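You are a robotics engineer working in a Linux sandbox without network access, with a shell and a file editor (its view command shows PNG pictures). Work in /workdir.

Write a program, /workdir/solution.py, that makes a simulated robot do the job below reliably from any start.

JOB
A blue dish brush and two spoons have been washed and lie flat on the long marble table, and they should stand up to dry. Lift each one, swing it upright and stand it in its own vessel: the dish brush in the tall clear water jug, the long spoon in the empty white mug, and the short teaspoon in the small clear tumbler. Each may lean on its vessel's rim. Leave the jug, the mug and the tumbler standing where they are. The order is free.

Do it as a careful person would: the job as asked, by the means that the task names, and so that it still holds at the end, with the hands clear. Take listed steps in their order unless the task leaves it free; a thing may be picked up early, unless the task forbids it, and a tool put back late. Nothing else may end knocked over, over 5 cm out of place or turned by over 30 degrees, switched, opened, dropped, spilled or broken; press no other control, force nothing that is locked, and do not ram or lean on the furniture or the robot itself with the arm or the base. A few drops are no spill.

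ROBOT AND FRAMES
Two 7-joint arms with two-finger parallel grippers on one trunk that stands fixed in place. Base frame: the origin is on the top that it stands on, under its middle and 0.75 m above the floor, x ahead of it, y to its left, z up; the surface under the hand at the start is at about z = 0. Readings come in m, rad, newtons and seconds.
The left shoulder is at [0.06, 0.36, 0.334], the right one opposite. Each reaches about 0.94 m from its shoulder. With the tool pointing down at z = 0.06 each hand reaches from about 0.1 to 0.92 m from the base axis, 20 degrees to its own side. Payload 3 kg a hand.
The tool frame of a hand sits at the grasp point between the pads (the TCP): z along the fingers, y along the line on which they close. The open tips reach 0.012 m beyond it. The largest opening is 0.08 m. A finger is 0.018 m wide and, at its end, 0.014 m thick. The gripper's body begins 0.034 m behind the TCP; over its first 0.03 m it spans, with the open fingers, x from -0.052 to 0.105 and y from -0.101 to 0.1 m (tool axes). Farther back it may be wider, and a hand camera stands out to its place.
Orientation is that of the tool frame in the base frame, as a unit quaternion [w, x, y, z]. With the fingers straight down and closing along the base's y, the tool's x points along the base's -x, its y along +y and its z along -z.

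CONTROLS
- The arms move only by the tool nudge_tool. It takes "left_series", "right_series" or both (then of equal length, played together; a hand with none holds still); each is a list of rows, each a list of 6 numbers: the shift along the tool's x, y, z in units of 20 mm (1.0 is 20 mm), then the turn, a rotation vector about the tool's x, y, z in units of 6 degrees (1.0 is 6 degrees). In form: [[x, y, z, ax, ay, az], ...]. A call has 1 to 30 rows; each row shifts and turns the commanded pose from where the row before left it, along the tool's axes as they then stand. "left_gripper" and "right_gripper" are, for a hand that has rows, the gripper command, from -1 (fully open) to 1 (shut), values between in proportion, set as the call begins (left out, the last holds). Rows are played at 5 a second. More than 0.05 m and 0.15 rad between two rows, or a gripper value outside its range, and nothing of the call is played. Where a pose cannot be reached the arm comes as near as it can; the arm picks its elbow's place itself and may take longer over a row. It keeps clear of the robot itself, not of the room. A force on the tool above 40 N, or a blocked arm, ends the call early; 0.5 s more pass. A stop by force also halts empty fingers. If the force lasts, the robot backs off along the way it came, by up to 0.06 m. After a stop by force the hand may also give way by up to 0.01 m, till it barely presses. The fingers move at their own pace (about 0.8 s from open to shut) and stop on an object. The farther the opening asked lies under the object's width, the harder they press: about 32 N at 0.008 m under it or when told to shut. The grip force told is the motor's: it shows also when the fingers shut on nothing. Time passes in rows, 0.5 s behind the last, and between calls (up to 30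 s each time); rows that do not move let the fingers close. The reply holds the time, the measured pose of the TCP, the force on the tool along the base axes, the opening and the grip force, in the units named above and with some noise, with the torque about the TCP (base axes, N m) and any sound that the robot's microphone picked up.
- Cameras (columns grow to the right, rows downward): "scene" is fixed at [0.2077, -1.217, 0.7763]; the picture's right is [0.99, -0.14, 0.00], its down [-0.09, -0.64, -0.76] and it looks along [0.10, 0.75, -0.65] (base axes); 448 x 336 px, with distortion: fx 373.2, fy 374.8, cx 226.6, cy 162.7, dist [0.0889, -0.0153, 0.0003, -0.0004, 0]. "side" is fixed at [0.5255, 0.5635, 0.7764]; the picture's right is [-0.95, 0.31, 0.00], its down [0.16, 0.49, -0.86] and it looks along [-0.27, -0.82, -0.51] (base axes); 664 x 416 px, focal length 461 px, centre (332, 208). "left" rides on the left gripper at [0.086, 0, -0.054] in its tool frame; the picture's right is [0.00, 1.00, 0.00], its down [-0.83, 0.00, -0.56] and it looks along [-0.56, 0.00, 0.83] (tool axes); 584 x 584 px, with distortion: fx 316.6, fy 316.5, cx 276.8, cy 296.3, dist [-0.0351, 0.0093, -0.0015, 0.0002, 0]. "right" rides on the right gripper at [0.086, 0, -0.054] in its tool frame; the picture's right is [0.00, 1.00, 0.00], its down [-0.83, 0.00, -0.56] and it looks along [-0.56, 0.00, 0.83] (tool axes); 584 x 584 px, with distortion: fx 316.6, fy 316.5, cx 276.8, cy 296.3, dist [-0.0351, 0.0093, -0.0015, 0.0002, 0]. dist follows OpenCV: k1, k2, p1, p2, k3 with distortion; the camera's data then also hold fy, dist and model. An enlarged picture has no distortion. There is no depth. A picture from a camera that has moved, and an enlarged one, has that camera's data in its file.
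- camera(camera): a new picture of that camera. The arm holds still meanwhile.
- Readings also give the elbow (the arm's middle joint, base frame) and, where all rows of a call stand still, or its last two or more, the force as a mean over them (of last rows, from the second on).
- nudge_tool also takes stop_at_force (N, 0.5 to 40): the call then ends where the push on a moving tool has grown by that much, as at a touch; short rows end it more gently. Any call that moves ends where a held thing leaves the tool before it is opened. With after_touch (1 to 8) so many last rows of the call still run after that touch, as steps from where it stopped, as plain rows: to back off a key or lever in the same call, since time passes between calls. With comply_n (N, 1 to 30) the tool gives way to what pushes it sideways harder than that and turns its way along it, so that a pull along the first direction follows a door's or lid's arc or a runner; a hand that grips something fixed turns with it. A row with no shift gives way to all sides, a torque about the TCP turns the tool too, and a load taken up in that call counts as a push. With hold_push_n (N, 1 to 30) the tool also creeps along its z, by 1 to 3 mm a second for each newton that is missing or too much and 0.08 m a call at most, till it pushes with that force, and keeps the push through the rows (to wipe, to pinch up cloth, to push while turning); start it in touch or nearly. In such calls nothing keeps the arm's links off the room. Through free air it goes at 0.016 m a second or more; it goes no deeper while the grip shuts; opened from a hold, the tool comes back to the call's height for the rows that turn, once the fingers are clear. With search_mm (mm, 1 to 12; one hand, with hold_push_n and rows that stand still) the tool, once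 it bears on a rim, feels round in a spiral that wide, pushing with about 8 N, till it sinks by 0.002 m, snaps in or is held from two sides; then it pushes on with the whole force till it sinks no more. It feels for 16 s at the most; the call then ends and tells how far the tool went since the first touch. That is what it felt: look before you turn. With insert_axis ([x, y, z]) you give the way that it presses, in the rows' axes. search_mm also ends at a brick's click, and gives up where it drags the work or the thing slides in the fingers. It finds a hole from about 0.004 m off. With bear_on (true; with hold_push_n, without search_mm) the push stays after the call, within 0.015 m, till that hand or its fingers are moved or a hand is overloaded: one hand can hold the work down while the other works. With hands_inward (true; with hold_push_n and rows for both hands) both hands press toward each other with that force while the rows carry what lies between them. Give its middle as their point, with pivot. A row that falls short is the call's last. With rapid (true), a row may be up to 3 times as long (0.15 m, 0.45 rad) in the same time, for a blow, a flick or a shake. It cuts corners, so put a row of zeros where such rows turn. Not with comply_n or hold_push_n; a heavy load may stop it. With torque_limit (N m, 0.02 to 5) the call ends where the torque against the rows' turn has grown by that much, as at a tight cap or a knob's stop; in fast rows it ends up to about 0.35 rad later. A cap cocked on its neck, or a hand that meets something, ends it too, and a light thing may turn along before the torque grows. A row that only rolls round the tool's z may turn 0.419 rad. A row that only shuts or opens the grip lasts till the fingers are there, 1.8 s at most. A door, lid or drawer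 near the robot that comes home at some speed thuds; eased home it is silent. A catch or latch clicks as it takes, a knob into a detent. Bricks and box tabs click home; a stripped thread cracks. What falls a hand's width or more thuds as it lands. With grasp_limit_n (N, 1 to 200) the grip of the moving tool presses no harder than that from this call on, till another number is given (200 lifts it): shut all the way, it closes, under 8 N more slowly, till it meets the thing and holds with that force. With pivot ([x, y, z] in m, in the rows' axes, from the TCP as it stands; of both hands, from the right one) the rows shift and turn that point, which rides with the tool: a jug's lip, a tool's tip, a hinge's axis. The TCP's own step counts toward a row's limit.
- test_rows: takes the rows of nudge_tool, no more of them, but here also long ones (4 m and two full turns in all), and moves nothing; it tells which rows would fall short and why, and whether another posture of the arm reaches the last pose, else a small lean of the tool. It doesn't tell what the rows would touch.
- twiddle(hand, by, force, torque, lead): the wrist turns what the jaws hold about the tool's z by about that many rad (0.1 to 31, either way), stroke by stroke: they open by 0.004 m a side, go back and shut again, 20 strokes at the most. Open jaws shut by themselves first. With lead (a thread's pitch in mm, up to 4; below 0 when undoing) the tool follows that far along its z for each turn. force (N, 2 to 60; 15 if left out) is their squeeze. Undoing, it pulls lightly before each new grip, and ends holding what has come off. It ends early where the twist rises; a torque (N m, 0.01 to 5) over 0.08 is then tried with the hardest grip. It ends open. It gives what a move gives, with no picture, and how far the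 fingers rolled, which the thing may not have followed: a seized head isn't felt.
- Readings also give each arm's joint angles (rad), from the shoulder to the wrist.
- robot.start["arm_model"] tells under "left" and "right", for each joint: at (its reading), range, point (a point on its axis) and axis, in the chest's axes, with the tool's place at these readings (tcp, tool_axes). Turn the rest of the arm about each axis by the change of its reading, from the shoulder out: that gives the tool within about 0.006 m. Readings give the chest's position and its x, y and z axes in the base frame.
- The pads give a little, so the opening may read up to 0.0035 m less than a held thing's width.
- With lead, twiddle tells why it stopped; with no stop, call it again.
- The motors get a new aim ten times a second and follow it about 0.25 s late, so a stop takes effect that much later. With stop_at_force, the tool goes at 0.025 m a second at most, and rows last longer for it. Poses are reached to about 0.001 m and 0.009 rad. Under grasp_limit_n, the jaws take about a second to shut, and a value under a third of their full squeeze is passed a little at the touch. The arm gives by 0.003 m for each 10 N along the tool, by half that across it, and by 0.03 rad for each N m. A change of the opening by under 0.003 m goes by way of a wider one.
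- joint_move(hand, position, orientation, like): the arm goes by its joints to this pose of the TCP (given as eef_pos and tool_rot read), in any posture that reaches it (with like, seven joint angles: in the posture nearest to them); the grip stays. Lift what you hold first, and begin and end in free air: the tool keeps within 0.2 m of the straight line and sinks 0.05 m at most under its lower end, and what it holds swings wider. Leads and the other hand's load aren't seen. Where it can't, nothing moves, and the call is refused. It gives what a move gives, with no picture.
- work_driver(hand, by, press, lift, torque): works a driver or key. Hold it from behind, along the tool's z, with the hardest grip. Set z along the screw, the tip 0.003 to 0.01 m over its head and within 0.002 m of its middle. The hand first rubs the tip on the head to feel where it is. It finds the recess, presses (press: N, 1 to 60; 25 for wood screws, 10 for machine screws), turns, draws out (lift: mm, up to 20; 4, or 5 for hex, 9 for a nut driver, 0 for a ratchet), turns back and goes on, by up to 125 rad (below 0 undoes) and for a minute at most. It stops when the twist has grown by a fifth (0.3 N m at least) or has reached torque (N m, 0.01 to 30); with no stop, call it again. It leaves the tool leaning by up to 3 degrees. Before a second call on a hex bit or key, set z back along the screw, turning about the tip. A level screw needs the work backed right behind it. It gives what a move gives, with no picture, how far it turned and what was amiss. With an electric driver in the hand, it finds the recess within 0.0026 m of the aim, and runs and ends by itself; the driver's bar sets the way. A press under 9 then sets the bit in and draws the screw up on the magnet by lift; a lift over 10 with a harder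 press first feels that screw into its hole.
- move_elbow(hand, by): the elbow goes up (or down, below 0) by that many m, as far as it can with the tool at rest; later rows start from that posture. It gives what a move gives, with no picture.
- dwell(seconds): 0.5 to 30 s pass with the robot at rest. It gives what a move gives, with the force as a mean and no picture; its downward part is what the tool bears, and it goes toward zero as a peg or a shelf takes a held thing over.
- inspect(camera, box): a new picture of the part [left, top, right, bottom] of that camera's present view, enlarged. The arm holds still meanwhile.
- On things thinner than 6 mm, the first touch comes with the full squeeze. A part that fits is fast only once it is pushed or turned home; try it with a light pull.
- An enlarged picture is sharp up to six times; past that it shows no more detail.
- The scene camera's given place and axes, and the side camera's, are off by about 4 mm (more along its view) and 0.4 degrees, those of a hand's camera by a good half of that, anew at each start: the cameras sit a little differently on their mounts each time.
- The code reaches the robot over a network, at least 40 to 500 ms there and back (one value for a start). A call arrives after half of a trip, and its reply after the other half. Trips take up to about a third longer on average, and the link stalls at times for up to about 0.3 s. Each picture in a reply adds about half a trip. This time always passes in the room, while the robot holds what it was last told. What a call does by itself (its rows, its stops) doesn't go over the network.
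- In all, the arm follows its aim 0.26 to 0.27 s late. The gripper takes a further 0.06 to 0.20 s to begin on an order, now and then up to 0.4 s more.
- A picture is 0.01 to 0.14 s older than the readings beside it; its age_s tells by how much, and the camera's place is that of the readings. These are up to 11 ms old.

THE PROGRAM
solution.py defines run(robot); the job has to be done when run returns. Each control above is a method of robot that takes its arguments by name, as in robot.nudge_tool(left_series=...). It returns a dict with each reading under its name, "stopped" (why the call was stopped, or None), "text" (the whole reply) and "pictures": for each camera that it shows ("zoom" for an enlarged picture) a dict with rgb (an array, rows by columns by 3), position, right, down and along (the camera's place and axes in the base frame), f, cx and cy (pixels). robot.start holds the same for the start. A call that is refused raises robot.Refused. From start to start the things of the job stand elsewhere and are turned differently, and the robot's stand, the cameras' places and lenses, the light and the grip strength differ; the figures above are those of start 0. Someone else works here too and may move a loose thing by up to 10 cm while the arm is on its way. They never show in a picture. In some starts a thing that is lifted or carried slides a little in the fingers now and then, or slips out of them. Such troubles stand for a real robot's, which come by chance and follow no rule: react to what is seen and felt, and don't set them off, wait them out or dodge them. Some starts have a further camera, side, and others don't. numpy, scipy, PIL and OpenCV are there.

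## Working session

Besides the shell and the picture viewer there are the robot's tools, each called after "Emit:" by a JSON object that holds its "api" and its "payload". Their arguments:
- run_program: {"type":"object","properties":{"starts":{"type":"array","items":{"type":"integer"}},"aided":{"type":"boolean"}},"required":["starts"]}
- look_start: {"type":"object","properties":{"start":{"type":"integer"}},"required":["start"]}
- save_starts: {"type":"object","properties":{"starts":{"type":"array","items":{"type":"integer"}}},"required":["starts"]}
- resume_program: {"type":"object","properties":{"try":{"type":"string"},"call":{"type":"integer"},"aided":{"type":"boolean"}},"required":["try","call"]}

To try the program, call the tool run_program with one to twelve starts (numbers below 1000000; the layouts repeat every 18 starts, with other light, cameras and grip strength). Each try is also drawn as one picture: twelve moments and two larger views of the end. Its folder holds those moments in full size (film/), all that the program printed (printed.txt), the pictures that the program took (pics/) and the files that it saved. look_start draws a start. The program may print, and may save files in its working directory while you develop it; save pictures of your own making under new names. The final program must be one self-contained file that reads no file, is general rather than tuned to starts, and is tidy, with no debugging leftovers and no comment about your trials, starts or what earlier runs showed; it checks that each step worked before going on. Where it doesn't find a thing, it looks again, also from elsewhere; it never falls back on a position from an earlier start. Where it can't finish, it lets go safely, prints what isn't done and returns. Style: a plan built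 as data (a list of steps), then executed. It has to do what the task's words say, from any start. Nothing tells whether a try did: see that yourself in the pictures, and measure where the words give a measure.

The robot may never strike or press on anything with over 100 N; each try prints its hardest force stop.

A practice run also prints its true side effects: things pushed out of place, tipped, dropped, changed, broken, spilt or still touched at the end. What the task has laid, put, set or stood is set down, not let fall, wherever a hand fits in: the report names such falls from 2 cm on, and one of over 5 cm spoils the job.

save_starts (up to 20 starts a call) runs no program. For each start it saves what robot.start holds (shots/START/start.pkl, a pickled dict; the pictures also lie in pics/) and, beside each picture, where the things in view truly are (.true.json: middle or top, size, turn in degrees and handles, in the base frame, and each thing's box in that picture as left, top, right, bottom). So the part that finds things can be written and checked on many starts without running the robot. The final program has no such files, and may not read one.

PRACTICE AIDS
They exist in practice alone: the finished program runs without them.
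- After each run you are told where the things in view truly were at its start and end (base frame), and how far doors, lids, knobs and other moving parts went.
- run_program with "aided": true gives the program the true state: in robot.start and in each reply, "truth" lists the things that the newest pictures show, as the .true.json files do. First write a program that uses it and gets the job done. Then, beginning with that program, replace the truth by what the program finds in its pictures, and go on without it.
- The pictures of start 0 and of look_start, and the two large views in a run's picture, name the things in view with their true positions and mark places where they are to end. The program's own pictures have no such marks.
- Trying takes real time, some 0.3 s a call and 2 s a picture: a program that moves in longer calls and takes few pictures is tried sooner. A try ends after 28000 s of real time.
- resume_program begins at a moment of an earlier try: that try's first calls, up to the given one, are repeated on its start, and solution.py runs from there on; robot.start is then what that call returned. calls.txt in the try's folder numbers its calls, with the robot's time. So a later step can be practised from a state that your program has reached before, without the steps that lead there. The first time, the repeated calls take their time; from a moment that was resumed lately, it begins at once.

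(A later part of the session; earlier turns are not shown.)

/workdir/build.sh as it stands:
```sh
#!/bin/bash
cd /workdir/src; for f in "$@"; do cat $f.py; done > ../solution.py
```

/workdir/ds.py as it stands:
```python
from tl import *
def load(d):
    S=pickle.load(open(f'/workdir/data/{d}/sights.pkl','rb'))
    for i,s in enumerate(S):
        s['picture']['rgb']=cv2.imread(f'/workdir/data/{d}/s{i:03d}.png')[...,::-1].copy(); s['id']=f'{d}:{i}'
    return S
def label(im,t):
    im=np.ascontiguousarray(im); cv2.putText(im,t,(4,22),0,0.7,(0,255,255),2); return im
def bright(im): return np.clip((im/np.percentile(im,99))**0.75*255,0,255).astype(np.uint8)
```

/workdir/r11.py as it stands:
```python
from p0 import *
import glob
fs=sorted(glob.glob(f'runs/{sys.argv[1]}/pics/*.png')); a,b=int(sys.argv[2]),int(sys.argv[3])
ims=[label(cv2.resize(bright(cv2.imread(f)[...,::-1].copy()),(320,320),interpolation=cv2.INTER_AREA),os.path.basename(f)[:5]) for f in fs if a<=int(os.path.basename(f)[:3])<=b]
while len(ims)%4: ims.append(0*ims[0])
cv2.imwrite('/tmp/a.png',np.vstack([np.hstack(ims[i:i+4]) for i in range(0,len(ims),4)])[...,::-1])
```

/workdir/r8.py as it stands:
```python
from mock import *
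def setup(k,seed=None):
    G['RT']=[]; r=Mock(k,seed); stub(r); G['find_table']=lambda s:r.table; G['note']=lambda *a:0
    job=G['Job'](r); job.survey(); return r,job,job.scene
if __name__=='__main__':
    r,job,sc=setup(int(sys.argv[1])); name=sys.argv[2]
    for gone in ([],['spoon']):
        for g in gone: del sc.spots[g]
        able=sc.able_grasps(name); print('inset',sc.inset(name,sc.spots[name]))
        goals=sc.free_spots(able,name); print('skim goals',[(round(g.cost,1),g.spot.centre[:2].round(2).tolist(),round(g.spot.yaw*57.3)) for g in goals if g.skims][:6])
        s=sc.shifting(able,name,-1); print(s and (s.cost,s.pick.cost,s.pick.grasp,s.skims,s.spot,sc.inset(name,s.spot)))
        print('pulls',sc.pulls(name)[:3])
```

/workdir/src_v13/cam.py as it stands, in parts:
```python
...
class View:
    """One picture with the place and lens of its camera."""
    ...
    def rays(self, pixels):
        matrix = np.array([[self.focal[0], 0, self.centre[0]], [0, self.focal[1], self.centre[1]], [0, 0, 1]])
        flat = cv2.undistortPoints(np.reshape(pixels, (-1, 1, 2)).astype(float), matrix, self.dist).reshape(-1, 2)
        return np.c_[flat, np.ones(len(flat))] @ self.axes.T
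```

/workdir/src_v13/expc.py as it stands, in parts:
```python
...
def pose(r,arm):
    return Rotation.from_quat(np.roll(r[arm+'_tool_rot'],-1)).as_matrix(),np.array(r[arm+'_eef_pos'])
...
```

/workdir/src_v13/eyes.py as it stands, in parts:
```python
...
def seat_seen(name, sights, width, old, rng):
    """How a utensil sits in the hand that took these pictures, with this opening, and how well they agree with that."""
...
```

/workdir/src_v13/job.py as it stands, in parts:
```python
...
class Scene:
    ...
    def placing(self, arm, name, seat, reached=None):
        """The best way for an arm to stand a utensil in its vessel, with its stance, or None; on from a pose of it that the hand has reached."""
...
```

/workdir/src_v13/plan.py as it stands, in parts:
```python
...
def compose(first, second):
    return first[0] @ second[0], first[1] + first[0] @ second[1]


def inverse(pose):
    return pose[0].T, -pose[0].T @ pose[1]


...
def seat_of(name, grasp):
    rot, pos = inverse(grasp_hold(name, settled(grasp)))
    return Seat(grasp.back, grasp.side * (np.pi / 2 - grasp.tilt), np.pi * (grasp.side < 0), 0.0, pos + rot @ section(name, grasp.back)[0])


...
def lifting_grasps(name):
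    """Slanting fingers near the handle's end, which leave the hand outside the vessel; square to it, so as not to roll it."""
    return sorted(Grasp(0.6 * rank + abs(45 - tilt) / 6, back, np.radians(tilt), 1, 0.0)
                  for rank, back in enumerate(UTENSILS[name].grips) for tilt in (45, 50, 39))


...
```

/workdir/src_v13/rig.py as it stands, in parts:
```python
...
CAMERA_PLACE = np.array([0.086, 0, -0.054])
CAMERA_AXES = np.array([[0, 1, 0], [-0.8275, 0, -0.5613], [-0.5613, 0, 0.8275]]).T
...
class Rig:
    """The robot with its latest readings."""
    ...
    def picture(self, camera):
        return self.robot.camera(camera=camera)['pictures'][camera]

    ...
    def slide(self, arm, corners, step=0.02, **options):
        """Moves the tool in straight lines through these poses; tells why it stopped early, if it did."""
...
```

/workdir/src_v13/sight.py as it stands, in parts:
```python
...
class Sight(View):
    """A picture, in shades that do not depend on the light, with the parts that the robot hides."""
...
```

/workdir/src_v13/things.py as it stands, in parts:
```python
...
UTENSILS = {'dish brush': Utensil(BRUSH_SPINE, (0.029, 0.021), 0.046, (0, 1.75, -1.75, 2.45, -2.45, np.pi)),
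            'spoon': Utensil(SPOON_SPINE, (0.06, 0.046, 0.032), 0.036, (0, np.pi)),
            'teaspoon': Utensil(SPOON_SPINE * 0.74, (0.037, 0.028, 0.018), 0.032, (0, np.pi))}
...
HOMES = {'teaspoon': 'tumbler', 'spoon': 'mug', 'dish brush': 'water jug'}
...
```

```bash
cd /workdir; python3 r11.py 048_start416 53 123; for n in 066_left 078_left 082_left 093_left 102_left 109_left; do cat runs/048_start416/pics/$n.json | cut -c1-170; echo; done
```

```text
{"position": [-0.1567, 0.4035, 0.3309], "right": [-0.1122, -0.9906, -0.0791], "down": [-0.9674, 0.1271, -0.2189], "along": [0.2269, 0.052, -0.9725], "f": 316.6, "cx": 276

{"position": [-0.026, 0.5669, 0.1818], "right": [-0.822, -0.0401, 0.5681], "down": [-0.2747, 0.9017, -0.3338], "along": [-0.4989, -0.4304, -0.7523], "f": 316.6, "cx": 276

{"position": [-0.0759, 0.4424, 0.1571], "right": [-0.8203, -0.0366, 0.5708], "down": [-0.2724, 0.9025, -0.3336], "along": [-0.503, -0.4291, -0.7503], "f": 316.6, "cx": 27

{"position": [0.0458, 0.6024, 0.2656], "right": [-0.8376, -0.1523, 0.5246], "down": [-0.1349, 0.9883, 0.0716], "along": [-0.5294, -0.0108, -0.8483], "f": 316.6, "cx": 276

{"position": [-0.2014, 0.2886, 0.2098], "right": [0.7279, 0.181, 0.6614], "down": [0.2869, -0.9565, -0.0539], "along": [0.6228, 0.2289, -0.7481], "f": 316.6, "cx": 276.8,

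{"position": [-0.1415, 0.5246, 0.4528], "right": [0.046, -0.9684, 0.2453], "down": [-0.9989, -0.0416, 0.0229], "along": [-0.012, -0.2461, -0.9692], "f": 316.6, "cx": 276.
```

View /tmp/a.png

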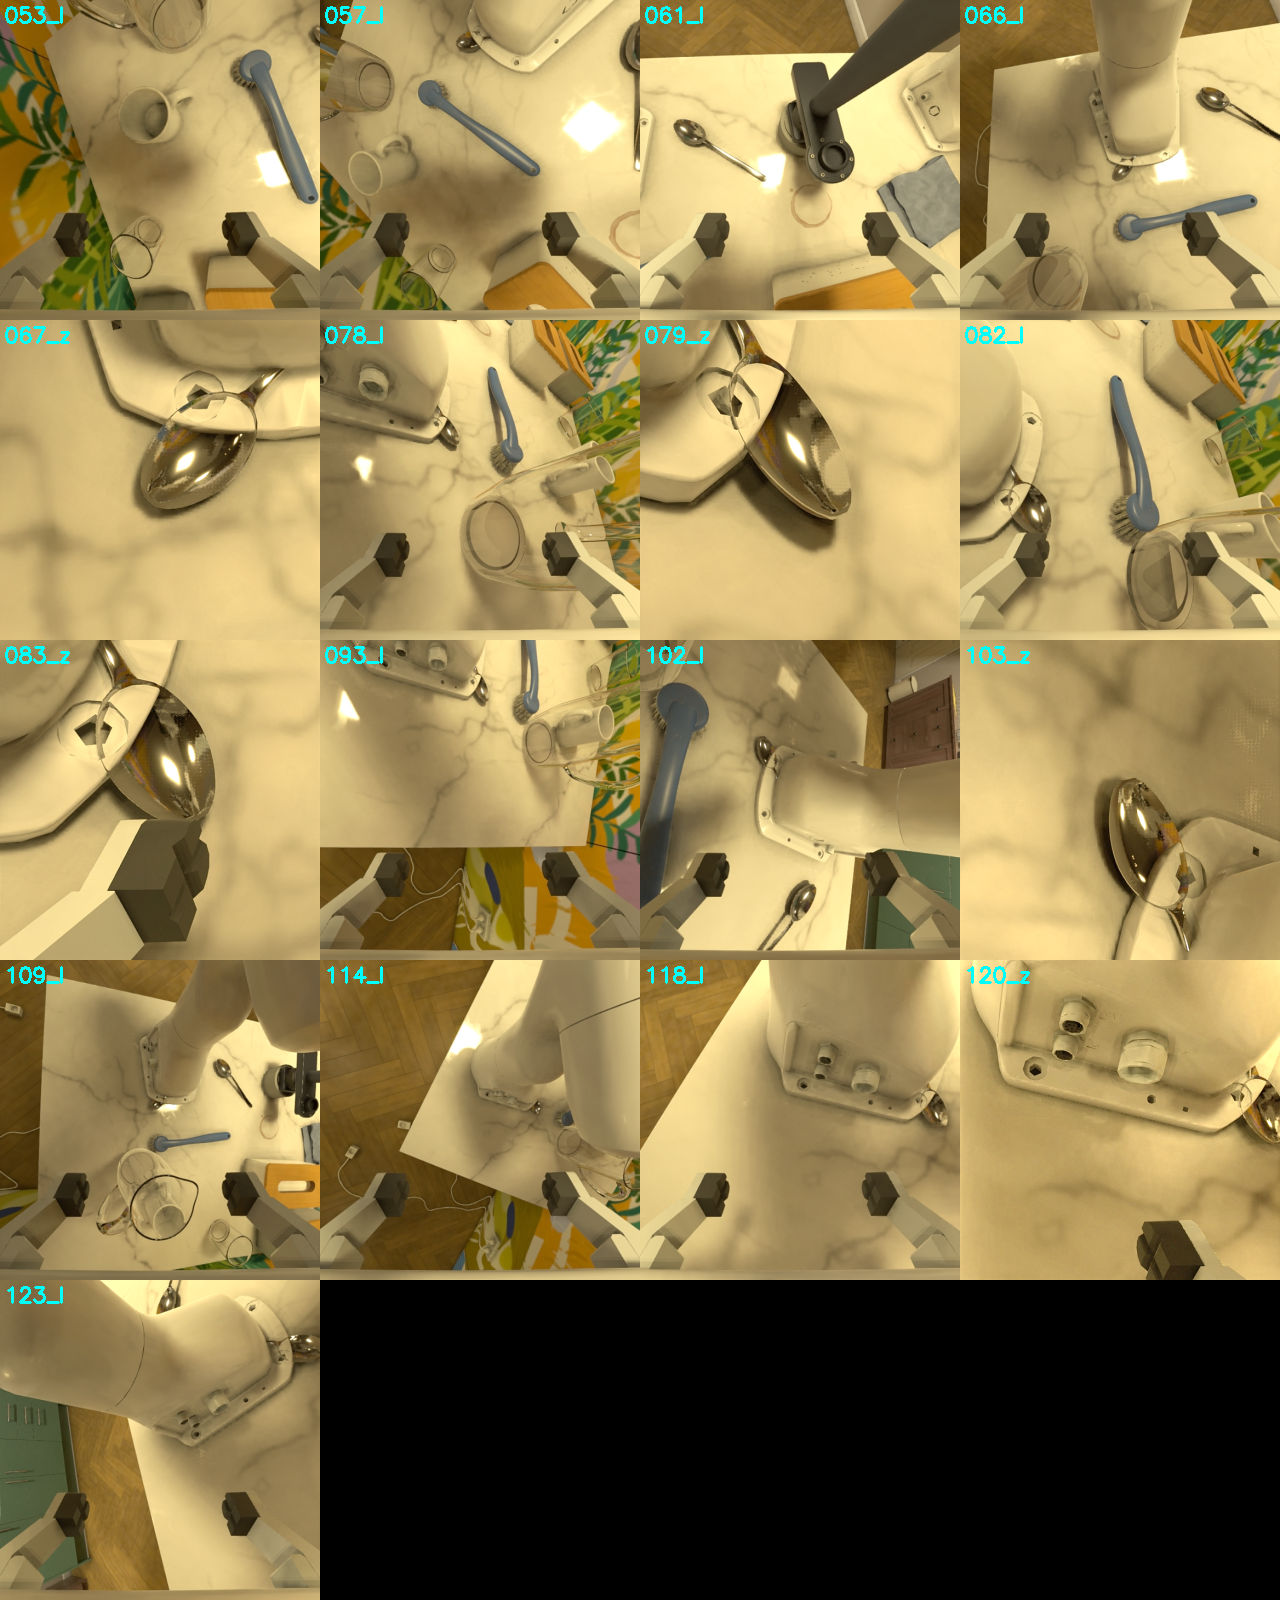

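```bash
cd /workdir; cat > r12.py <<'EOF'
from p0 import *
import json
def view(run,n):
    p=json.load(open(f'runs/{run}/pics/{n}.json')); p['rgb']=cv2.imread(f'runs/{run}/pics/{n}.png')[...,::-1].copy(); return View(p)
if __name__=='__main__':
  for n,px in (('053_left',(178,28)),('057_left',(370-320,85)),('066_left',(1055-960,275)),('078_left',(495-320,535-320)),('082_left',(1160-960,578-320)),('093_left',(540-320,742-640))):
    v=view('048_start416',n); r=v.rays(np.array(px)*584/320); print(n,(v.eye+r*(0.006-v.eye[2])/r[2]).round(3))
    R,p=compose((v.axes,v.eye),inverse((CAMERA_AXES,CAMERA_PLACE))); print('   tcp',p.round(3),R.T.round(2).tolist())
EOF
python3 r12.py; sed -n 1,56p src/body.py; sed -n 82,150p src/body.py
```

```text
# ---------------------------------------------------------------- the robot's body and the room
def beads(link, start, end, radius, count=2):
    return [(link, *p, radius) for p in np.linspace(start, end, count)]


# Balls that fill the links and the hand: link, place in its frame, radius.
BALLS = np.array(
    beads(0, (0, -0.03, 0), (0, -0.075, 0), 0.058) + beads(0, (0, -0.04, -0.06), (0, -0.01, -0.11), 0.058)
    + beads(1, (0, 0, 0.03), (0, 0, 0.075), 0.058) + beads(1, (0, -0.06, 0.04), (0, -0.12, 0.005), 0.058)
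    + beads(1, (0, -0.17, 0), (0, -0.22, 0), 0.06) + beads(2, (0.01, 0.005, -0.06), (0.05, 0.035, -0.03), 0.056)
    + beads(2, (0.0825, 0.02, 0), (0.0825, 0.06, 0), 0.057) + beads(3, (0, 0, 0.02), (0, 0, 0.06), 0.057)
    + beads(3, (-0.04, 0.03, 0.035), (-0.08, 0.065, 0), 0.057) + beads(4, (0, 0, -0.27), (0, 0.005, -0.22), 0.058)
    + beads(4, (0, 0.04, -0.185), (0, 0.04, -0.185), 0.05, 1) + beads(4, (0, 0.075, -0.145), (0, 0.09, -0.055), 0.036, 4)
    + beads(4, (0, 0.035, 0), (0, 0.08, 0), 0.054) + beads(5, (0, 0, 0.005), (0.045, 0, 0.005), 0.053)
    + beads(5, (0.088, 0.04, 0), (0.088, -0.012, 0), 0.05) + beads(6, (0, 0, 0.06), (0, 0, 0.085), 0.048)
    + beads(6, (-0.015, -0.04, 0.08), (-0.013, -0.072, 0.086), 0.025)
    + beads(6, (0.015, -0.04, 0.08), (0.013, -0.072, 0.086), 0.025)
    + beads(7, (0, -0.082, -0.052), (0, 0.082, -0.052), 0.022, 9) + beads(7, (0, -0.075, -0.08), (0, 0.075, -0.08), 0.028, 7)
    + beads(7, (0, -0.068, -0.1), (0, 0.068, -0.1), 0.03, 5) + beads(7, (-0.018, -0.08, -0.11), (-0.018, 0.08, -0.11), 0.017)
    + beads(7, (-0.035, -0.015, -0.07), (-0.035, 0.015, -0.07), 0.022)
    + beads(7, (-0.035, -0.015, -0.1), (-0.035, 0.015, -0.1), 0.022)
    + beads(7, (0.035, 0, -0.1), (0.07, 0, -0.075), 0.013, 3) + beads(7, (0.089, 0, -0.061), (0.089, 0, -0.061), 0.02, 1))
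# Rods (one end, the other, radius): the mast with its foot and head.
MAST = [((0.007, 0, 0), (-0.163, 0, 0.81), 0.019), ((-0.163, 0, 0.81), (-0.163, 0, 1.1), 0.05),
        ((-0.1, 0, 0.088), (0.06, 0, 0.088), 0.037), ((0, 0, -0.1), (0, 0, 0.015), 0.045)]
MAST_LEAN = 0.21
# The drums that make up an arm's foot: x, y on either side, radius, bottom and top.
FOOT = np.array([(0.065, 0.3536, 0.087, 0.036, 0.17), (-0.0106, 0.3584, 0.087, 0.036, 0.111)])
SWAY = np.array([1, 1.2, 0.9, 1, 0.6, 0.6, 0.35])  # how much each joint moves the arm
OTHER = {'left': 'right', 'right': 'left'}


def finger_balls(width):
    return np.array([ball for side in (-1, 1) for ball in
                     beads(7, (0, side * (width / 2 + 0.007), 0.001), (0, side * (width / 2 + 0.015), -0.025), 0.0105, 3)])


def ball_places(arm, q, balls):
    axes, origins = link_frames(arm, q)
    link = balls[:, 0].astype(int)
    return sum(axes[..., k][:, link] * balls[:, k + 1, None] for k in range(3)) + origins[:, link]


def rod_distance(points, start, end):
    span, offset = np.subtract(end, start), points - start
    share = np.clip(offset @ span / (span @ span + 1e-12), 0, 1)
    return np.sqrt(np.maximum(dot(offset, offset) - share * (2 * offset @ span - share * (span @ span)), 0))


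def cross_distance(first, second):
    square = dot(first, first)[..., None] + dot(second, second)[..., None, :] - 2 * first @ np.swapaxes(second, -1, -2)
    return np.sqrt(np.maximum(square, 0))


class Space:
    """Where one arm, with what it holds, may be. All gaps are in metres beyond the margin that is kept."""

    def __init__(self, arm, q, other_q, table, solids, width, load, shunned):
        self.arm, self.q, self.table, self.solids, self.shunned = arm, q, table, solids, shunned
        parts = [BALLS, finger_balls(width)] + ([] if load is None else [np.c_[np.full(len(load), 7), load]])
        self.balls = np.vstack(parts)
        self.link, self.radius = self.balls[:, 0], self.balls[:, 4]
        self.tips = np.arange(len(self.balls)) >= len(BALLS)
        self.load = np.arange(len(self.balls)) >= len(BALLS) + len(parts[1])
        self.other = ball_places(OTHER[arm], other_q, BALLS)[0]

    def fixed_gaps(self, places, which, margin):
        """Gaps of some of the balls to each of the things that stand still."""
        radius, link = self.radius[which], self.link[which]
        near = margin + np.where(link == 7, 0, np.where(link >= 5, 0.008, 0.02))
        low, high = self.table.bounds
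        yield (np.minimum(places - low, high - places)[..., :2].min(-1) - np.maximum(near, 0.015) - radius).min(-1)
        yield (high[2] - places[..., 2] - radius).min(-1)
        yield (places[..., 2] - np.where(self.tips[which], 3 * margin - 0.04, 2 * near - margin - 0.004) - radius).min(-1)
        low, high = places.min((0, 1), initial=9), places.max((0, 1), initial=-9)
        for solid in self.solids:
            close = block_distance((low + high) / 2, solid) < np.linalg.norm(high - low) / 2 + 0.1
            yield (block_distance(places, solid) - near - radius).min(-1) if close else np.ones(len(places))
        for start, end, thick in MAST:
            yield (rod_distance(places, start, end) - thick - near - radius + 0.004 * (link == 7)).min(-1)
        yield (foot_distance(places) - near - radius - np.where(self.tips[which], 0.005, 0.002) + (link < 2)).min(-1)

    def hand_gap(self, rot, pos, margin):
        which = self.link == 7
        return reduce(np.minimum, self.fixed_gaps(self.balls[which, 1:4] @ np.swapaxes(rot, 1, 2) + pos[:, None], which, margin))

    def gaps(self, places, margin):
        """Gaps of the arm, and apart from those of its load, to each thing and to the robot itself."""
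        gaps = [gap for which in ((self.link >= 1) & ~self.load, self.load) if which.any() for gap in self.fixed_gaps(places[:, which], which, margin)]
        shoulder, middle = self.link <= 1, (self.link >= 2) & (self.link <= 4)
        for first, second, keep in ((shoulder, self.link >= 5, 0.03), (shoulder, self.link == 4, 0.015), (middle, self.link == 7, 0.012)):
            apart = cross_distance(places[:, first], places[:, second]) - self.radius[first, None] - self.radius[second]
            gaps.append(apart.min((1, 2)) - keep)
        gaps.append((cross_distance(places, self.other) - self.radius[:, None] - BALLS[:, 4]).min((1, 2)) - 0.035)
        x, y, z = places[:, self.link <= 5].T
        before_mast, own_side = self.table.facing * (x + MAST_LEAN * z), -MIRROR[self.arm][1] * y
        return np.stack([*gaps, np.maximum(before_mast, own_side).min(0) + 0.02], -1)

    def gap(self, q, margin):
        return self.gaps(ball_places(self.arm, q, self.balls), margin).min(-1)

    def crowding(self, q):
        """How much the arm lacks of a wide berth in this posture."""
        return np.nan_to_num(np.maximum(-self.gaps(ball_places(self.arm, q, self.balls), 0.04), 0) ** 2, nan=1).sum()

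    def care(self, places, ceiling):
        """What is wished for: a wide berth round the vessels, which may have been moved; a load low and over open table."""
        solids = np.array(self.solids)
        wishes = [(block_distance(places, solid + block((0, 0), 0, 0.09)) - self.radius).min(-1) - 0.02 for solid in solids[solids[:, 4:6].max(1) == 0]]
        if self.load.any():
            middle, hand = places[:, self.load].mean(1), places[:, self.tips & ~self.load].mean(1)
            wishes += [block_distance(middle * [1, 1, 0], solid) - 0.06 for solid in solids[solids[:, 4:6].min(1) > 0]]
            wishes += [hand[:, 2] - middle[:, 2] + 0.02, ceiling - places[:, self.load, 2].min(1), self.table.inset(middle) - 0.1]
        return np.reshape(wishes, (-1, len(places))).T

    def route(self, start, goal, margin, leeway, rng):
        """Joint-space corners from start to goal, or None. What is asked of the way shrinks toward an end that lacks it."""
        ends = np.array([start, goal])
        at_ends = ball_places(self.arm, ends, self.balls)
        ceiling = at_ends[:, self.load, 2].min(1, initial=1).max() + 0.07

        def gaps(places):
            return np.c_[self.gaps(places, margin), self.care(places, ceiling) + leeway]Traceback (most recent call last):
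  File "/workdir/r12.py", line 7, in <module>
    v=view('048_start416',n); r=v.rays(np.array(px)*584/320); print(n,(v.eye+r*(0.006-v.eye[2])/r[2]).round(3))
                                                                                                ~^^^
IndexError: index 2 is out of bounds for axis 0 with size 1
```

```bash
cd /workdir; sed -i 's|r=v.rays(np.array(px)\*584/320)|r=v.rays(np.array(px)*584/320).ravel()|' r12.py; python3 r12.py; sed -n 150,210p src/body.py; cat src/rig.py
```

```text
053_left [-0.275  0.528  0.006]
   tcp [-0.325  0.284  0.246] [[0.46, 0.78, 0.42], [0.88, -0.33, -0.35], [-0.13, 0.53, -0.84]]
057_left [-0.277  0.548  0.006]
   tcp [-0.189  0.216  0.218] [[0.79, 0.49, 0.36], [0.6, -0.72, -0.35], [0.09, 0.49, -0.87]]
066_left [-0.269  0.542  0.006]
   tcp [-0.175  0.414  0.232] [[0.67, -0.13, 0.73], [-0.11, -0.99, -0.08], [0.73, -0.03, -0.68]]
078_left [-0.183  0.531  0.006]
   tcp [-0.084  0.564  0.098] [[0.51, -0.5, 0.7], [-0.82, -0.04, 0.57], [-0.26, -0.86, -0.44]]
082_left [-0.249  0.455  0.006]
   tcp [-0.134  0.439  0.074] [[0.51, -0.51, 0.7], [-0.82, -0.04, 0.57], [-0.26, -0.86, -0.43]]
093_left [-0.272  0.439  0.006]
   tcp [-0.009  0.642  0.19 ] [[0.41, -0.81, 0.42], [-0.84, -0.15, 0.52], [-0.36, -0.56, -0.74]]
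            return np.c_[self.gaps(places, margin), self.care(places, ceiling) + leeway]

        lack = np.minimum(gaps(at_ends) - 0.004, 0)

        def free(q):
            places = ball_places(self.arm, q, self.balls)
            closeness = np.clip(1.25 - np.linalg.norm(places[:, None] - at_ends, axis=-1).max(-1, keepdims=True) / (0.1 + 3 * np.abs(lack)), 0, 1)
            return (gaps(places) >= (lack * closeness).min(1)).all(1)

        def clear(a, b):
            line = np.linspace(a, b, int(np.abs(a - b).max() / 0.035) + 2)
            return free(line[1::6]).all() and free(line).all()

        if clear(start, goal):
            return [start, goal]
        nodes, known = ends, {(0, 1): False}
        for spread in np.linspace(0.3, 1.2, 14):
            share = np.clip(rng.uniform(-0.25, 1.25, (400, 1)), 0, 1)
            new = start + share * (goal - start)
            if len(nodes) > 200:
                parts = connected_components(csr_matrix(length), directed=False)[1]
                crowding = (apart < 1.0).sum(1) * np.bincount(parts)[parts] ** 0.5
                new = nodes[rng.choice(len(nodes), 400, p=(1 / crowding) / (1 / crowding).sum())]
            new = np.clip(new + spread * rng.uniform(0.3, 1, (400, 1)) * rng.normal(size=(400, 7)), LOW + 0.16, HIGH - 0.16)
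            nodes = np.vstack([nodes, new[free(new)][:120]])
            apart = cross_distance(nodes * SWAY, nodes * SWAY)
            length = np.where(apart <= np.sort(apart, axis=1)[:, :15].max(1, keepdims=True), 0.01 + apart + apart ** 2, 0)
            for _ in range(120):
                for (i, j), good in known.items():
                    length[i, j] = length[j, i] = good * apart[i, j]
                before = dijkstra(csr_matrix(length), directed=False, indices=1, return_predecessors=True)[1]
                if before[0] < 0:
                    break
                chain = [0]
                while chain[-1] != 1:
                    chain.append(before[chain[-1]])
                for edge in zip(chain, chain[1:]):
                    if edge not in known:
                        known[edge] = known[edge[::-1]] = clear(*nodes[list(edge)])
                if all(known[edge] for edge in zip(chain, chain[1:])):
                    return shortened(list(nodes[chain]), clear, rng)
        return None


def shortened(path, clear, rng):
    """A joint-space path with its corners cut where that is clear."""
    for _ in range(40):
        (i, u), (j, v) = ((int(t), t % 1) for t in np.sort(rng.uniform(0, len(path) - 1, 2)))
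        a, b = path[i] + u * (path[i + 1] - path[i]), path[j] + v * (path[j + 1] - path[j])
        if i < j and clear(a, b):
            path = path[:i + 1] + [a, b] + path[j + 1:]
    index = 0
    while index + 2 < len(path):
        if clear(path[index], path[index + 2]):
            del path[index + 1]
        else:
            index += 1
    return path


# ---------------------------------------------------------------- driving the arms
CAMERA_PLACE = np.array([0.086, 0, -0.054])
CAMERA_AXES = np.array([[0, 1, 0], [-0.8275, 0, -0.5613], [-0.5613, 0, 0.8275]]).T
ROLLS = np.linspace(LOW[6] + 0.12, HIGH[6] - 0.12, 32)
TRAVEL, CLOSE = 0.03, 0.006
UP = np.array([0., 0, 1])


class Setback(Exception):
    """A step did not work as planned; it may be tried anew."""


class NoRoom(Setback):
    """A step has to wait till other things are out of the way."""


class PoorHold(Setback):
    """What the hand holds has to be put down and gripped anew."""


def heading(yaw):
    return np.stack([np.cos(yaw), np.sin(yaw), np.zeros_like(yaw)], -1)


def ring(radius, count):
    return radius * heading(np.arange(count) * 2 * np.pi / count)


def turned(axis, angle):
    return Rotation.from_rotvec(np.asarray(axis) * np.asarray(angle)[..., None]).as_matrix()


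def camera_pose(eye, target, down):
    """The tool pose that puts the hand camera at eye, looking at target, with the picture's down toward down."""
    along = unit(np.subtract(target, eye))
    down = unit(down - dot(down, along)[..., None] * along)
    rot = np.stack([np.cross(down, along), down, along], -1) @ CAMERA_AXES.T
    return rot, eye - rot @ CAMERA_PLACE


def blend(first, second, count):
    """So many poses on the straight way from the first pose to the second, which is the last of them."""
    share = np.arange(1, count + 1)[:, None] / count
    swing = Rotation.from_matrix(first[0].T @ second[0]).as_rotvec()
    return list(zip(first[0] @ Rotation.from_rotvec(share * swing).as_matrix(), first[1] + share * (second[1] - first[1])))


def slack(q):
    return np.minimum(q - LOW, HIGH - q).min(-1)


class Rig:
    """The robot with its latest readings."""

    def __init__(self, robot):
        self.robot, self.start, self.state = robot, robot.start, robot.start
        self.aim = {arm: self.pose(arm) for arm in OTHER}
        self.rng = np.random.default_rng(0)

    def q(self, arm):
        return np.array(self.state[arm + '_joint angles'])

    def pose(self, arm):
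        rot = Rotation.from_quat(np.roll(self.state[arm + '_tool_rot'], -1)).as_matrix()
        return rot, np.array(self.state[arm + '_eef_pos'])

    def width(self, arm):
        return self.state[arm + '_grip_width']

    def picture(self, camera):
        return self.robot.camera(camera=camera)['pictures'][camera]

    def enlargement(self, camera, box):
        return self.robot.inspect(camera=camera, box=box)['pictures']['zoom']

    def rows(self, arm, poses):
        rows, (rot, pos) = [], self.aim[arm]
        for next_rot, next_pos in poses:
            swing = Rotation.from_matrix(rot.T @ next_rot).as_rotvec()
            rows.append(np.r_[rot.T @ (next_pos - pos) / 0.02, swing / np.radians(6)].tolist())
            rot, pos = next_rot, next_pos
        return rows

    def steps(self, arm, corners, step):
        poses, last = [], self.aim[arm]
        for corner in corners:
            swing = Rotation.from_matrix(last[0].T @ corner[0]).magnitude()
            poses += blend(last, corner, int(max(np.linalg.norm(corner[1] - last[1]) / step, swing / 0.08)) + 1)
            last = corner
        return poses

    def reaches(self, arm, corners):
        """Whether the tool can go through these poses and back again."""
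        poses = self.steps(arm, [*corners, *corners[-2::-1], self.aim[arm]], 0.04)
        reply = self.robot.test_rows(**{arm + '_series': self.rows(arm, poses[:30])})
        return 'fall short' not in reply['text']

    def slide(self, arm, corners, step=0.02, **options):
        """Moves the tool in straight lines through these poses; tells why it stopped early, if it did."""
        poses = self.steps(arm, corners, step)
        for first in range(0, len(poses), 30):
            part = poses[first:first + 30]
            self.state = self.robot.nudge_tool(**{arm + '_series': self.rows(arm, part)}, **options)
            self.aim[arm] = self.pose(arm) if self.state['stopped'] else part[-1]
            if self.state['stopped'] or np.linalg.norm(self.pose(arm)[1] - part[-1][1]) > 0.01:
                return self.state['stopped'] or 'it fell short'
        return None

    def grip(self, arm, width):
        orders = {arm + '_series': [[0] * 6] * 3, arm + '_gripper': float(np.clip(1 - width / 0.04, -1, 1))}
        self.state = self.robot.nudge_tool(**orders)
        if self.state['stopped']:
            self.aim[arm] = self.pose(arm)

    def hop(self, arm, q):
        """Moves the arm by its joints; tells why it stopped early, if it did."""
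        rot, pos = tool_pose(arm, q)
        orientation = np.roll(Rotation.from_matrix(rot).as_quat(), 1)
        try:
            self.state = self.robot.joint_move(hand=arm, position=pos.tolist(), orientation=orientation.tolist(), like=q.tolist())
        except self.robot.Refused:
            return self.slide(arm, [(rot, pos)], 0.03) if self.reaches(arm, [(rot, pos)]) else 'it found no way'
        self.aim[arm] = self.pose(arm) if self.state['stopped'] else (rot, pos)
        return self.state['stopped']

    def travel(self, space, goal, check):
        """Takes the arm to these joint angles in short hops, with a check after each, planning anew where it strays."""
        arm = space.arm
        for _ in range(6):
            paths = (space.route(self.q(arm), goal, *demand, self.rng) for demand in ((TRAVEL, 0), (TRAVEL, 0.06), (TRAVEL / 2, 0.15)))
            path = next(filter(None, paths), None)
            if path is None:
                raise Setback(f'there is no clear way for the {arm} arm')
            hops = [q for a, b in zip(path, path[1:]) for q in np.linspace(a, b, int(np.abs(a - b).max() / 0.45) + 2)[1:]]
            for q in hops:
                check(self.hop(arm, q))
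                if np.abs(np.subtract(*ball_places(arm, [q, self.q(arm)], BALLS[BALLS[:, 0] >= 2]))).max() > 0.03:
                    break
            if q is hops[-1] and space.gap(self.q(arm)[None], 0)[0] > min(space.gap(goal[None], 0)[0] - 0.005, 0):
                return
        raise Setback(f'the {arm} arm does not keep to its way')
```

```bash
cd /workdir; cat > src/exp17.py <<'EOF'
def run(robot):
    robot = spy(robot); rig = Rig(robot)
    for c in ('left', 'scene', 'side'): rig.picture(c)
    rot, pos = rig.aim['left']; goal = np.array([-0.134, 0.439, 0.074])
    print(pos, rig.state['left_force'])
    for f in (2, 3, 4):
        print(f, rig.slide('left', [(rot, goal)], 0.005, stop_at_force=f), rig.pose('left')[1], rig.state['left_force'])
    rig.picture('left')
EOF
./build.sh kin cam body rig things plan room sight shapes eyes dev exp17; python3 r11.py 048_start409 230 400;  ls runs/048_start409/pics | grep png | tr '\n' ' ' | sed 's/.png//g; s/_left/l/g; s/_right/r/g'
```

```text
000l 000r 000_scene 000_side 007r 010r 019r 022r 027r 032r 038r 042r 046r 049r 054r 061r 062_zoom 066r 083l 088l 097l 113r 116r 120r 124r 133r 137r 153l 155l 159l 163l 172l 175l 180l 189l 192l 216r 221r 242r 243_zoom 245r 250r 255r 257r 261r 265r 283r 287r 294r 299r 301r 305r 309r 315r 318r 324r 332r 334r 344r 345_zoom 351r 353r 357r 363r 368r 370r 374r 377r 386r 390r 392r 396r 400r 407r 409r 414r 416r 421r 424r 432r 438r 440r 444r 447r 456r 457_zoom 463r 465r 469r 474r 475_zoom 480r 482r 487r 490r 499r 
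```

Emit:
{"api": "resume_program", "payload": {"try": "048_start416", "call": 61, "aided": true}}

```text
start 416: the program ran to its end; ended at 109 s after 7 calls; force stops 0; side effects: none; picture: runs/049_start416/film.png
truly, at the start (base frame, m): dish brush middle [-0.19, 0.306, 0.02], turned 94.0 degrees; water jug middle [-0.296, 0.542, 0.105], turned 179.0 degrees; spoon middle [-0.021, 0.158, 0.009], turned 48.0 degrees; mug middle [-0.342, 0.391, 0.048], turned 8.0 degrees; teaspoon middle [-0.066, 0.366, 0.007], turned 129.0 degrees; tumbler middle [-0.467, 0.185, 0.046], turned -173.0 degrees
truly, at the end (base frame, m): dish brush middle [-0.19, 0.306, 0.02], turned 94.0 degrees; water jug middle [-0.211, 0.523, 0.105], turned 176.0 degrees; spoon middle [-0.021, 0.158, 0.009], turned 48.0 degrees; mug middle [-0.342, 0.391, 0.048], turned 8.0 degrees; teaspoon middle [-0.066, 0.366, 0.007], turned 129.0 degrees; tumbler middle [-0.467, 0.185, 0.046], turned -173.0 degrees
[-0.081  0.562  0.099] [0.1, 0.3, 0.8]
2 stopped in row 3 (left hand): the force on the tool changed by as much as was asked; the commanded pose now lies on the row's line, as far along as the tool got [-0.084  0.558  0.098] [0.3, 0.0, 0.6]
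3 stopped in row 2 (left hand): the force on the tool changed by as much as was asked; the commanded pose now lies on the row's line, as far along as the tool got [-0.085  0.556  0.097] [-0.3, -1.1, -0.4]
4 stopped in row 3 (left hand): the force on the tool changed by as much as was asked; the commanded pose now lies on the row's line, as far along as the tool got [-0.085  0.552  0.097] [0.4, -0.3, -0.4]
```

View /tmp/a.png

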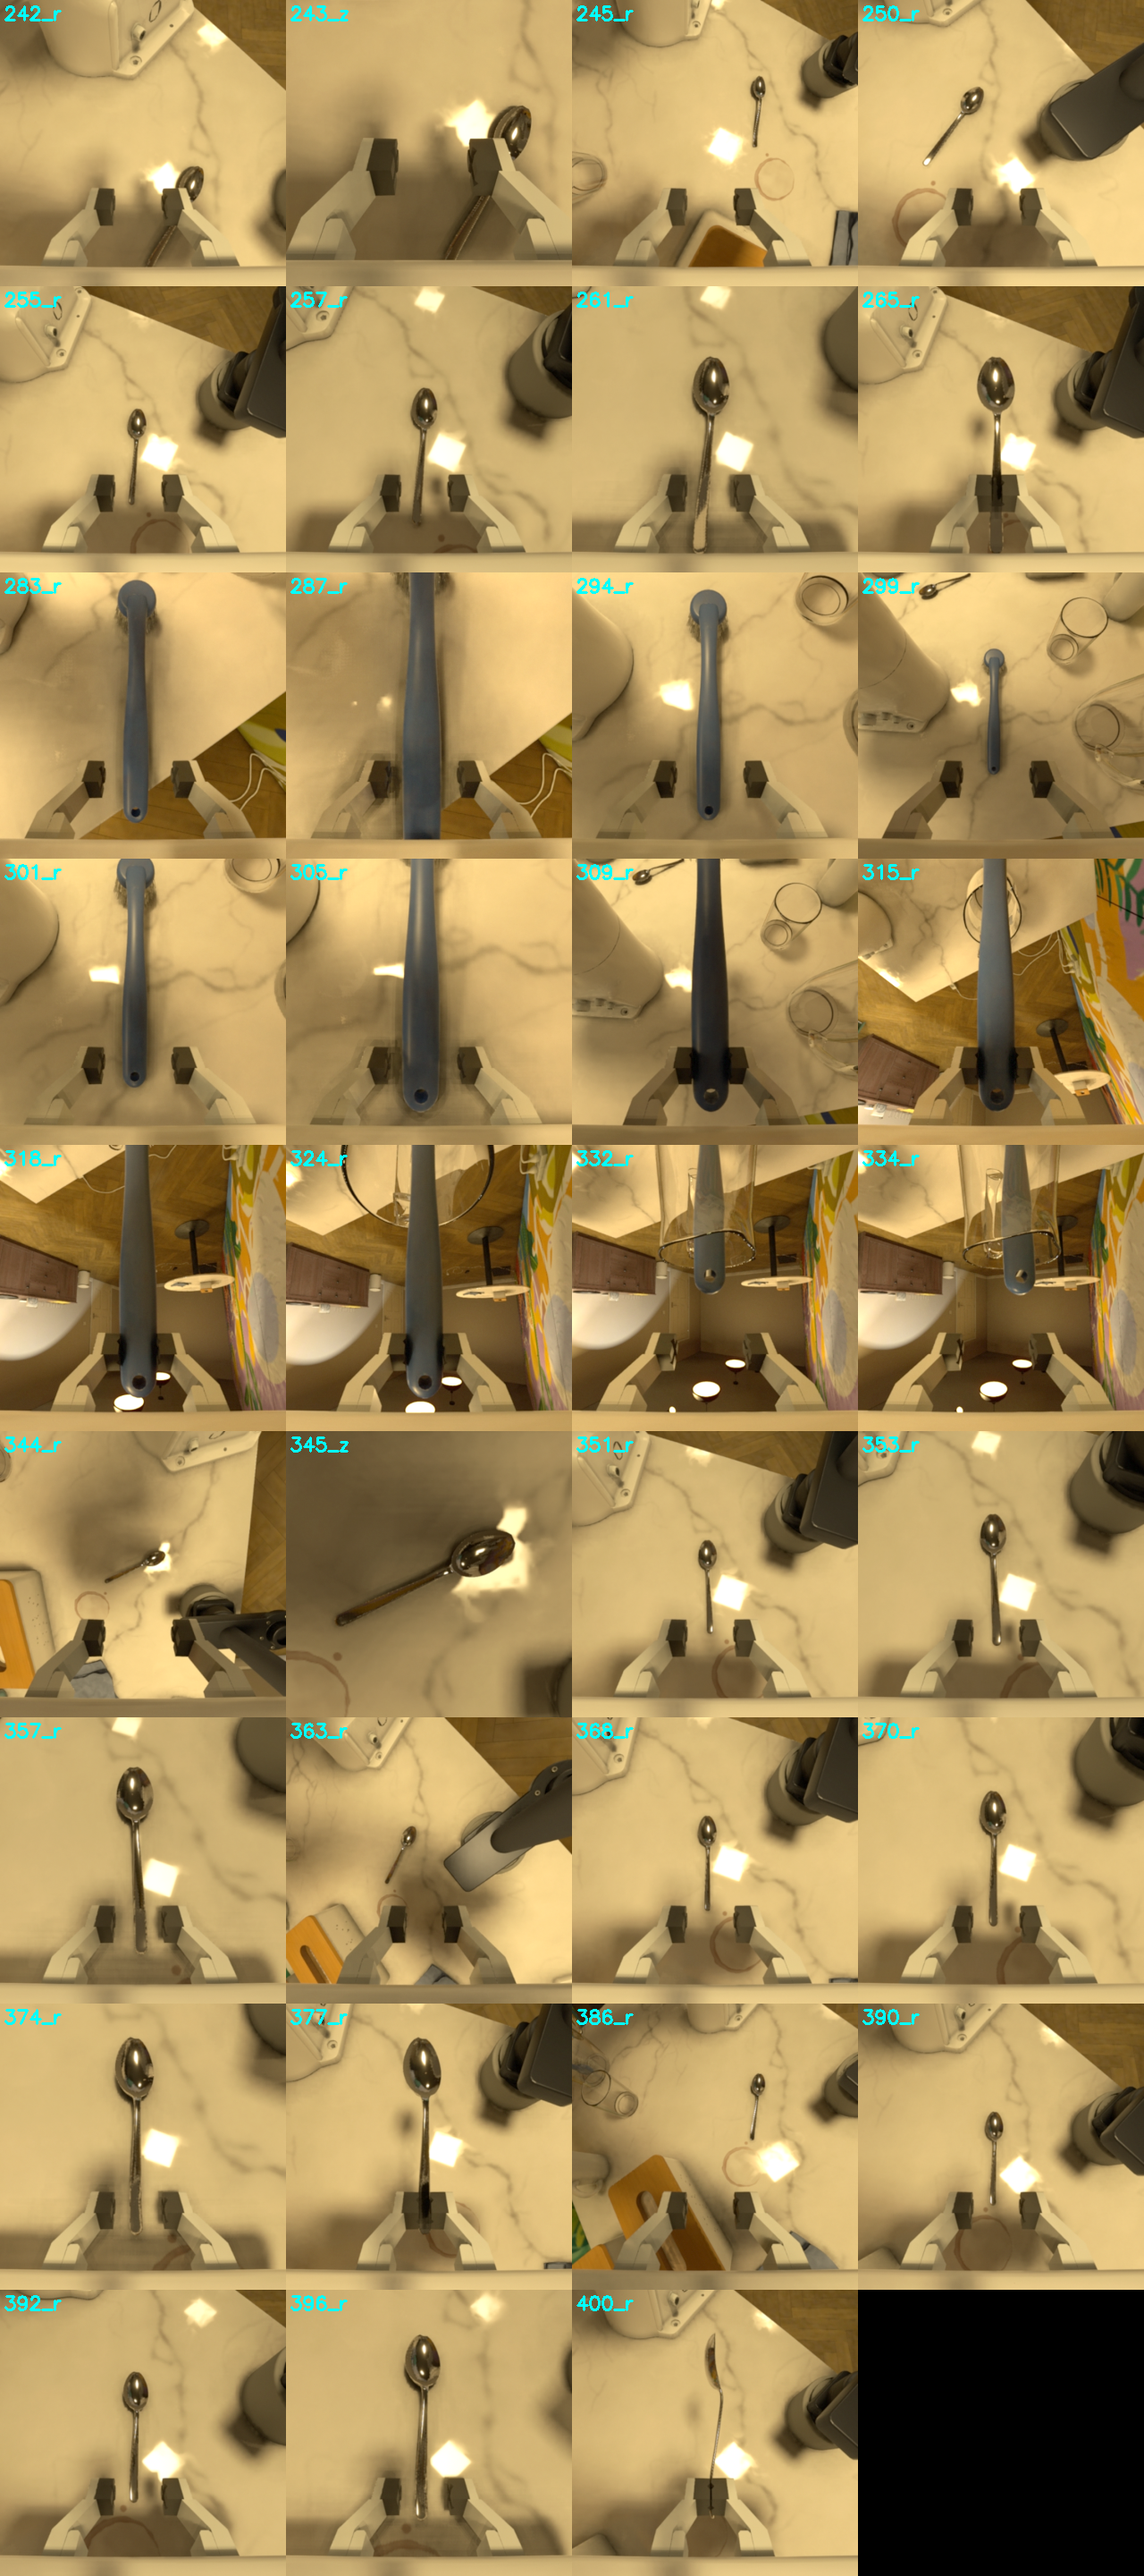

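```bash
cd /workdir; export OMP_NUM_THREADS=1; cat > r13.py <<'EOF'
from r8 import *
for k in sys.argv[1:]:
    r,job,sc=setup(int(k)); out=[]
    def ways(o):
        s=''
        for arm in sc.arms:
            for back in UTENSILS[o].grips:
                seat=seat_of(o,lifting_grasps(o)[0]._replace(back=back))
                s+=str(sum(bool(sc.placing(arm,o,seat._replace(pitch=seat.pitch+d))) for d in (0,-0.25)))
            s+='/'
        return s[:-1]
    for o in HOMES:
        t=o[:3]+' '+(w:=ways(o))
        for n in HOMES:
            if n!=o:
                sc.stood={n}; v=ways(o); t+=f' [{n[:3]} {v}]'*(v!=w); sc.stood=set()
        out.append(t)
    print(k,' | '.join(out),flush=True)
EOF
(python3 r13.py 13 0 1 2 3 4 5 6 7 > /tmp/o1 & python3 r13.py 8 9 10 11 12 14 15 16 17 > /tmp/o2; wait); cat /tmp/o1 /tmp/o2
```

```text
13 tea 222/222 | spo 222/222 | dis 22/00
0 tea 222/222 | spo 222/000 | dis 22/00
1 tea 222/222 | spo 222/000 | dis 22/00
2 tea 222/222 | spo 222/110 | dis 22/00
3 tea 222/222 | spo 222/222 | dis 22/00
4 tea 222/222 | spo 222/222 | dis 00/22
5 tea 222/222 | spo 222/222 | dis 22/00
6 tea 222/000 | spo 222/000 | dis 22/00
7 tea 222/222 | spo 222/222 | dis 22/00
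8 tea 222/222 | spo 222/222 | dis 22/00
9 tea 222/000 | spo 222/000 | dis 22/00
10 tea 222/222 | spo 011/012 | dis 22/00
11 tea 222/000 | spo 222/000 | dis 22/00
12 tea 222/222 | spo 222/222 | dis 22/00
14 tea 222/222 | spo 222/222 | dis 22/00
15 tea 222/111 | spo 222/000 | dis 22/00
16 tea 222/000 | spo 222/000 | dis 22/00
17 tea 222/000 | spo 222/000 | dis 22/00
```

```bash
cd /workdir; export OMP_NUM_THREADS=1; cat > r14.py <<'EOF'
from p0 import *
import json
st=load('043_337')[30]['state']
def sight(run,n):
    p=json.load(open(f'runs/{run}/pics/{n}.json')); p['rgb']=cv2.imread(f'runs/{run}/pics/{n}.png')[...,::-1].copy(); return Sight(p,n[4:],st)
if __name__=='__main__':
  for n,back in (('265',0.037),('377',0.028),('424',0.037),('447',0.037),('490',0.037)):
    v=sight('048_start409',n+'_right')
    for w in (0.0045,0.006):
        s,q=seat_seen('teaspoon',[v],w,seat_of('teaspoon',lifting_grasps('teaspoon')[0]._replace(back=back)),rng); print(n,v.hand[1].round(3),round(q,2),np.r_[1000*s.back,np.degrees(s[1:4])].round())
EOF
python3 r14.py; python3 r11.py 048_start409 407 499; awk '$1>225 {printf "%s:%d%s ", $1,$2,substr($4,1,1)}' runs/048_start409/calls.txt
```

```text
265 [ 0.168 -0.082  0.133] 1.16 [37. 43.  8.  1.]
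265 [ 0.168 -0.082  0.133] 1.16 [37. 43.  8.  1.]
377 [ 0.199 -0.075  0.134] 1.15 [15. 49. 19.  2.]
377 [ 0.199 -0.075  0.134] 1.15 [15. 49. 19.  2.]
424 [ 0.188 -0.059  0.135] 1.14 [ 17.  43. -20.  -2.]
424 [ 0.188 -0.059  0.135] 1.14 [ 17.  43. -20.  -2.]
447 [ 0.191 -0.061  0.133] 1.13 [19. 43.  3.  2.]
447 [ 0.191 -0.061  0.133] 1.13 [19. 43.  3.  2.]
490 [ 0.188 -0.047  0.132] 1.12 [17. 43. -3.  0.]
490 [ 0.188 -0.047  0.132] 1.12 [17. 43. -3.  0.]
226:369n 227:369c 228:371n 229:372n 230:376j 231:382n 232:384n 233:387n 234:394n 235:395j 236:396j 237:398j 238:400j 239:401j 240:402j 241:403j 242:405j 243:405t 244:405c 245:408n 246:410n 247:411n 248:411c 249:413n 250:417n 251:418n 252:420n 253:421n 254:422c 255:425n 256:426j 257:427j 258:427t 259:428c 260:431n 261:431c 262:434n 263:435n 264:437n 265:437c 266:439n 267:443n 268:443c 269:446j 270:448j 271:449j 272:450j 273:451j 274:451c 275:452t 276:454n 277:455c 278:456t 279:457n 280:463n 281:464n 282:464c 283:468n 284:471n 285:472n 286:472n 287:474n 288:476n 289:478n 290:478c 291:479n 292:479c 293:482j 294:483j 295:484j 296:486j 297:487j 298:488j 299:490j 300:491j 301:491c 302:492i 303:495n 304:497j 305:498j 306:500j 307:500t 308:500c 309:502n 310:502c 311:505n 312:506n 313:507n 314:507c 315:510n 316:512n 317:514n 318:516j 319:516c 320:519n 321:521j 322:522j 323:522t 324:522c 325:524n 326:524c 327:527n 328:529n 329:530n 330:530c 331:532n 332:535n 333:535c 334:537n 335:541j 336:548n 337:550n 338:552n 339:554j 340:555j 341:555c 342:558n 343:560j 344:560t 345:560c 346:562n 347:562c 348:565n 349:567n 350:568n 351:568c 352:570n 353:573n 354:573c 355:575n 356:578j 357:584n 358:585n 359:588n 360:589j 361:589c 362:592j 363:592c 364:595n 365:596j 366:598j 367:598t 368:598c 369:600n 370:600c 371:603n 372:604n 373:606n 374:606c 375:608n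 376:611n 377:611c 378:613n 379:616j 380:623n 381:625n 382:627n 383:629j 384:630j 385:630c 386:633n 387:635j 388:636j 389:636t 390:636c 391:638n 392:638c 393:641n 394:642n 395:644n 396:644c 397:646n 398:649n 399:649c 400:651n 401:652n 402:656j 403:662n 404:664n 405:667n 406:668j 407:669j 408:669c 409:670i 410:673n 411:674j 412:676j 413:676t 414:676c 415:678n 416:678c 417:681n 418:682n 419:683n 420:684c 421:686n 422:688n 423:690n 424:692j 425:692c 426:692i 427:696n 428:697j 429:699j 430:699t 431:699c 432:701n 433:701c 434:704n 435:705n 436:706n 437:706c 438:709n 439:712n 440:712c 441:714j 442:716j 443:717j 444:719j 445:720j 446:721j 447:722j 448:724j 449:724c 450:726n 451:730j 452:731j 453:733j 454:734j 455:736j 456:737j 457:738j 458:740j 459:741j 460:748n 461:749n 462:752n 463:754j 464:755j 465:756j 466:758j 467:759j 468:760j 469:762j 470:763j 
```

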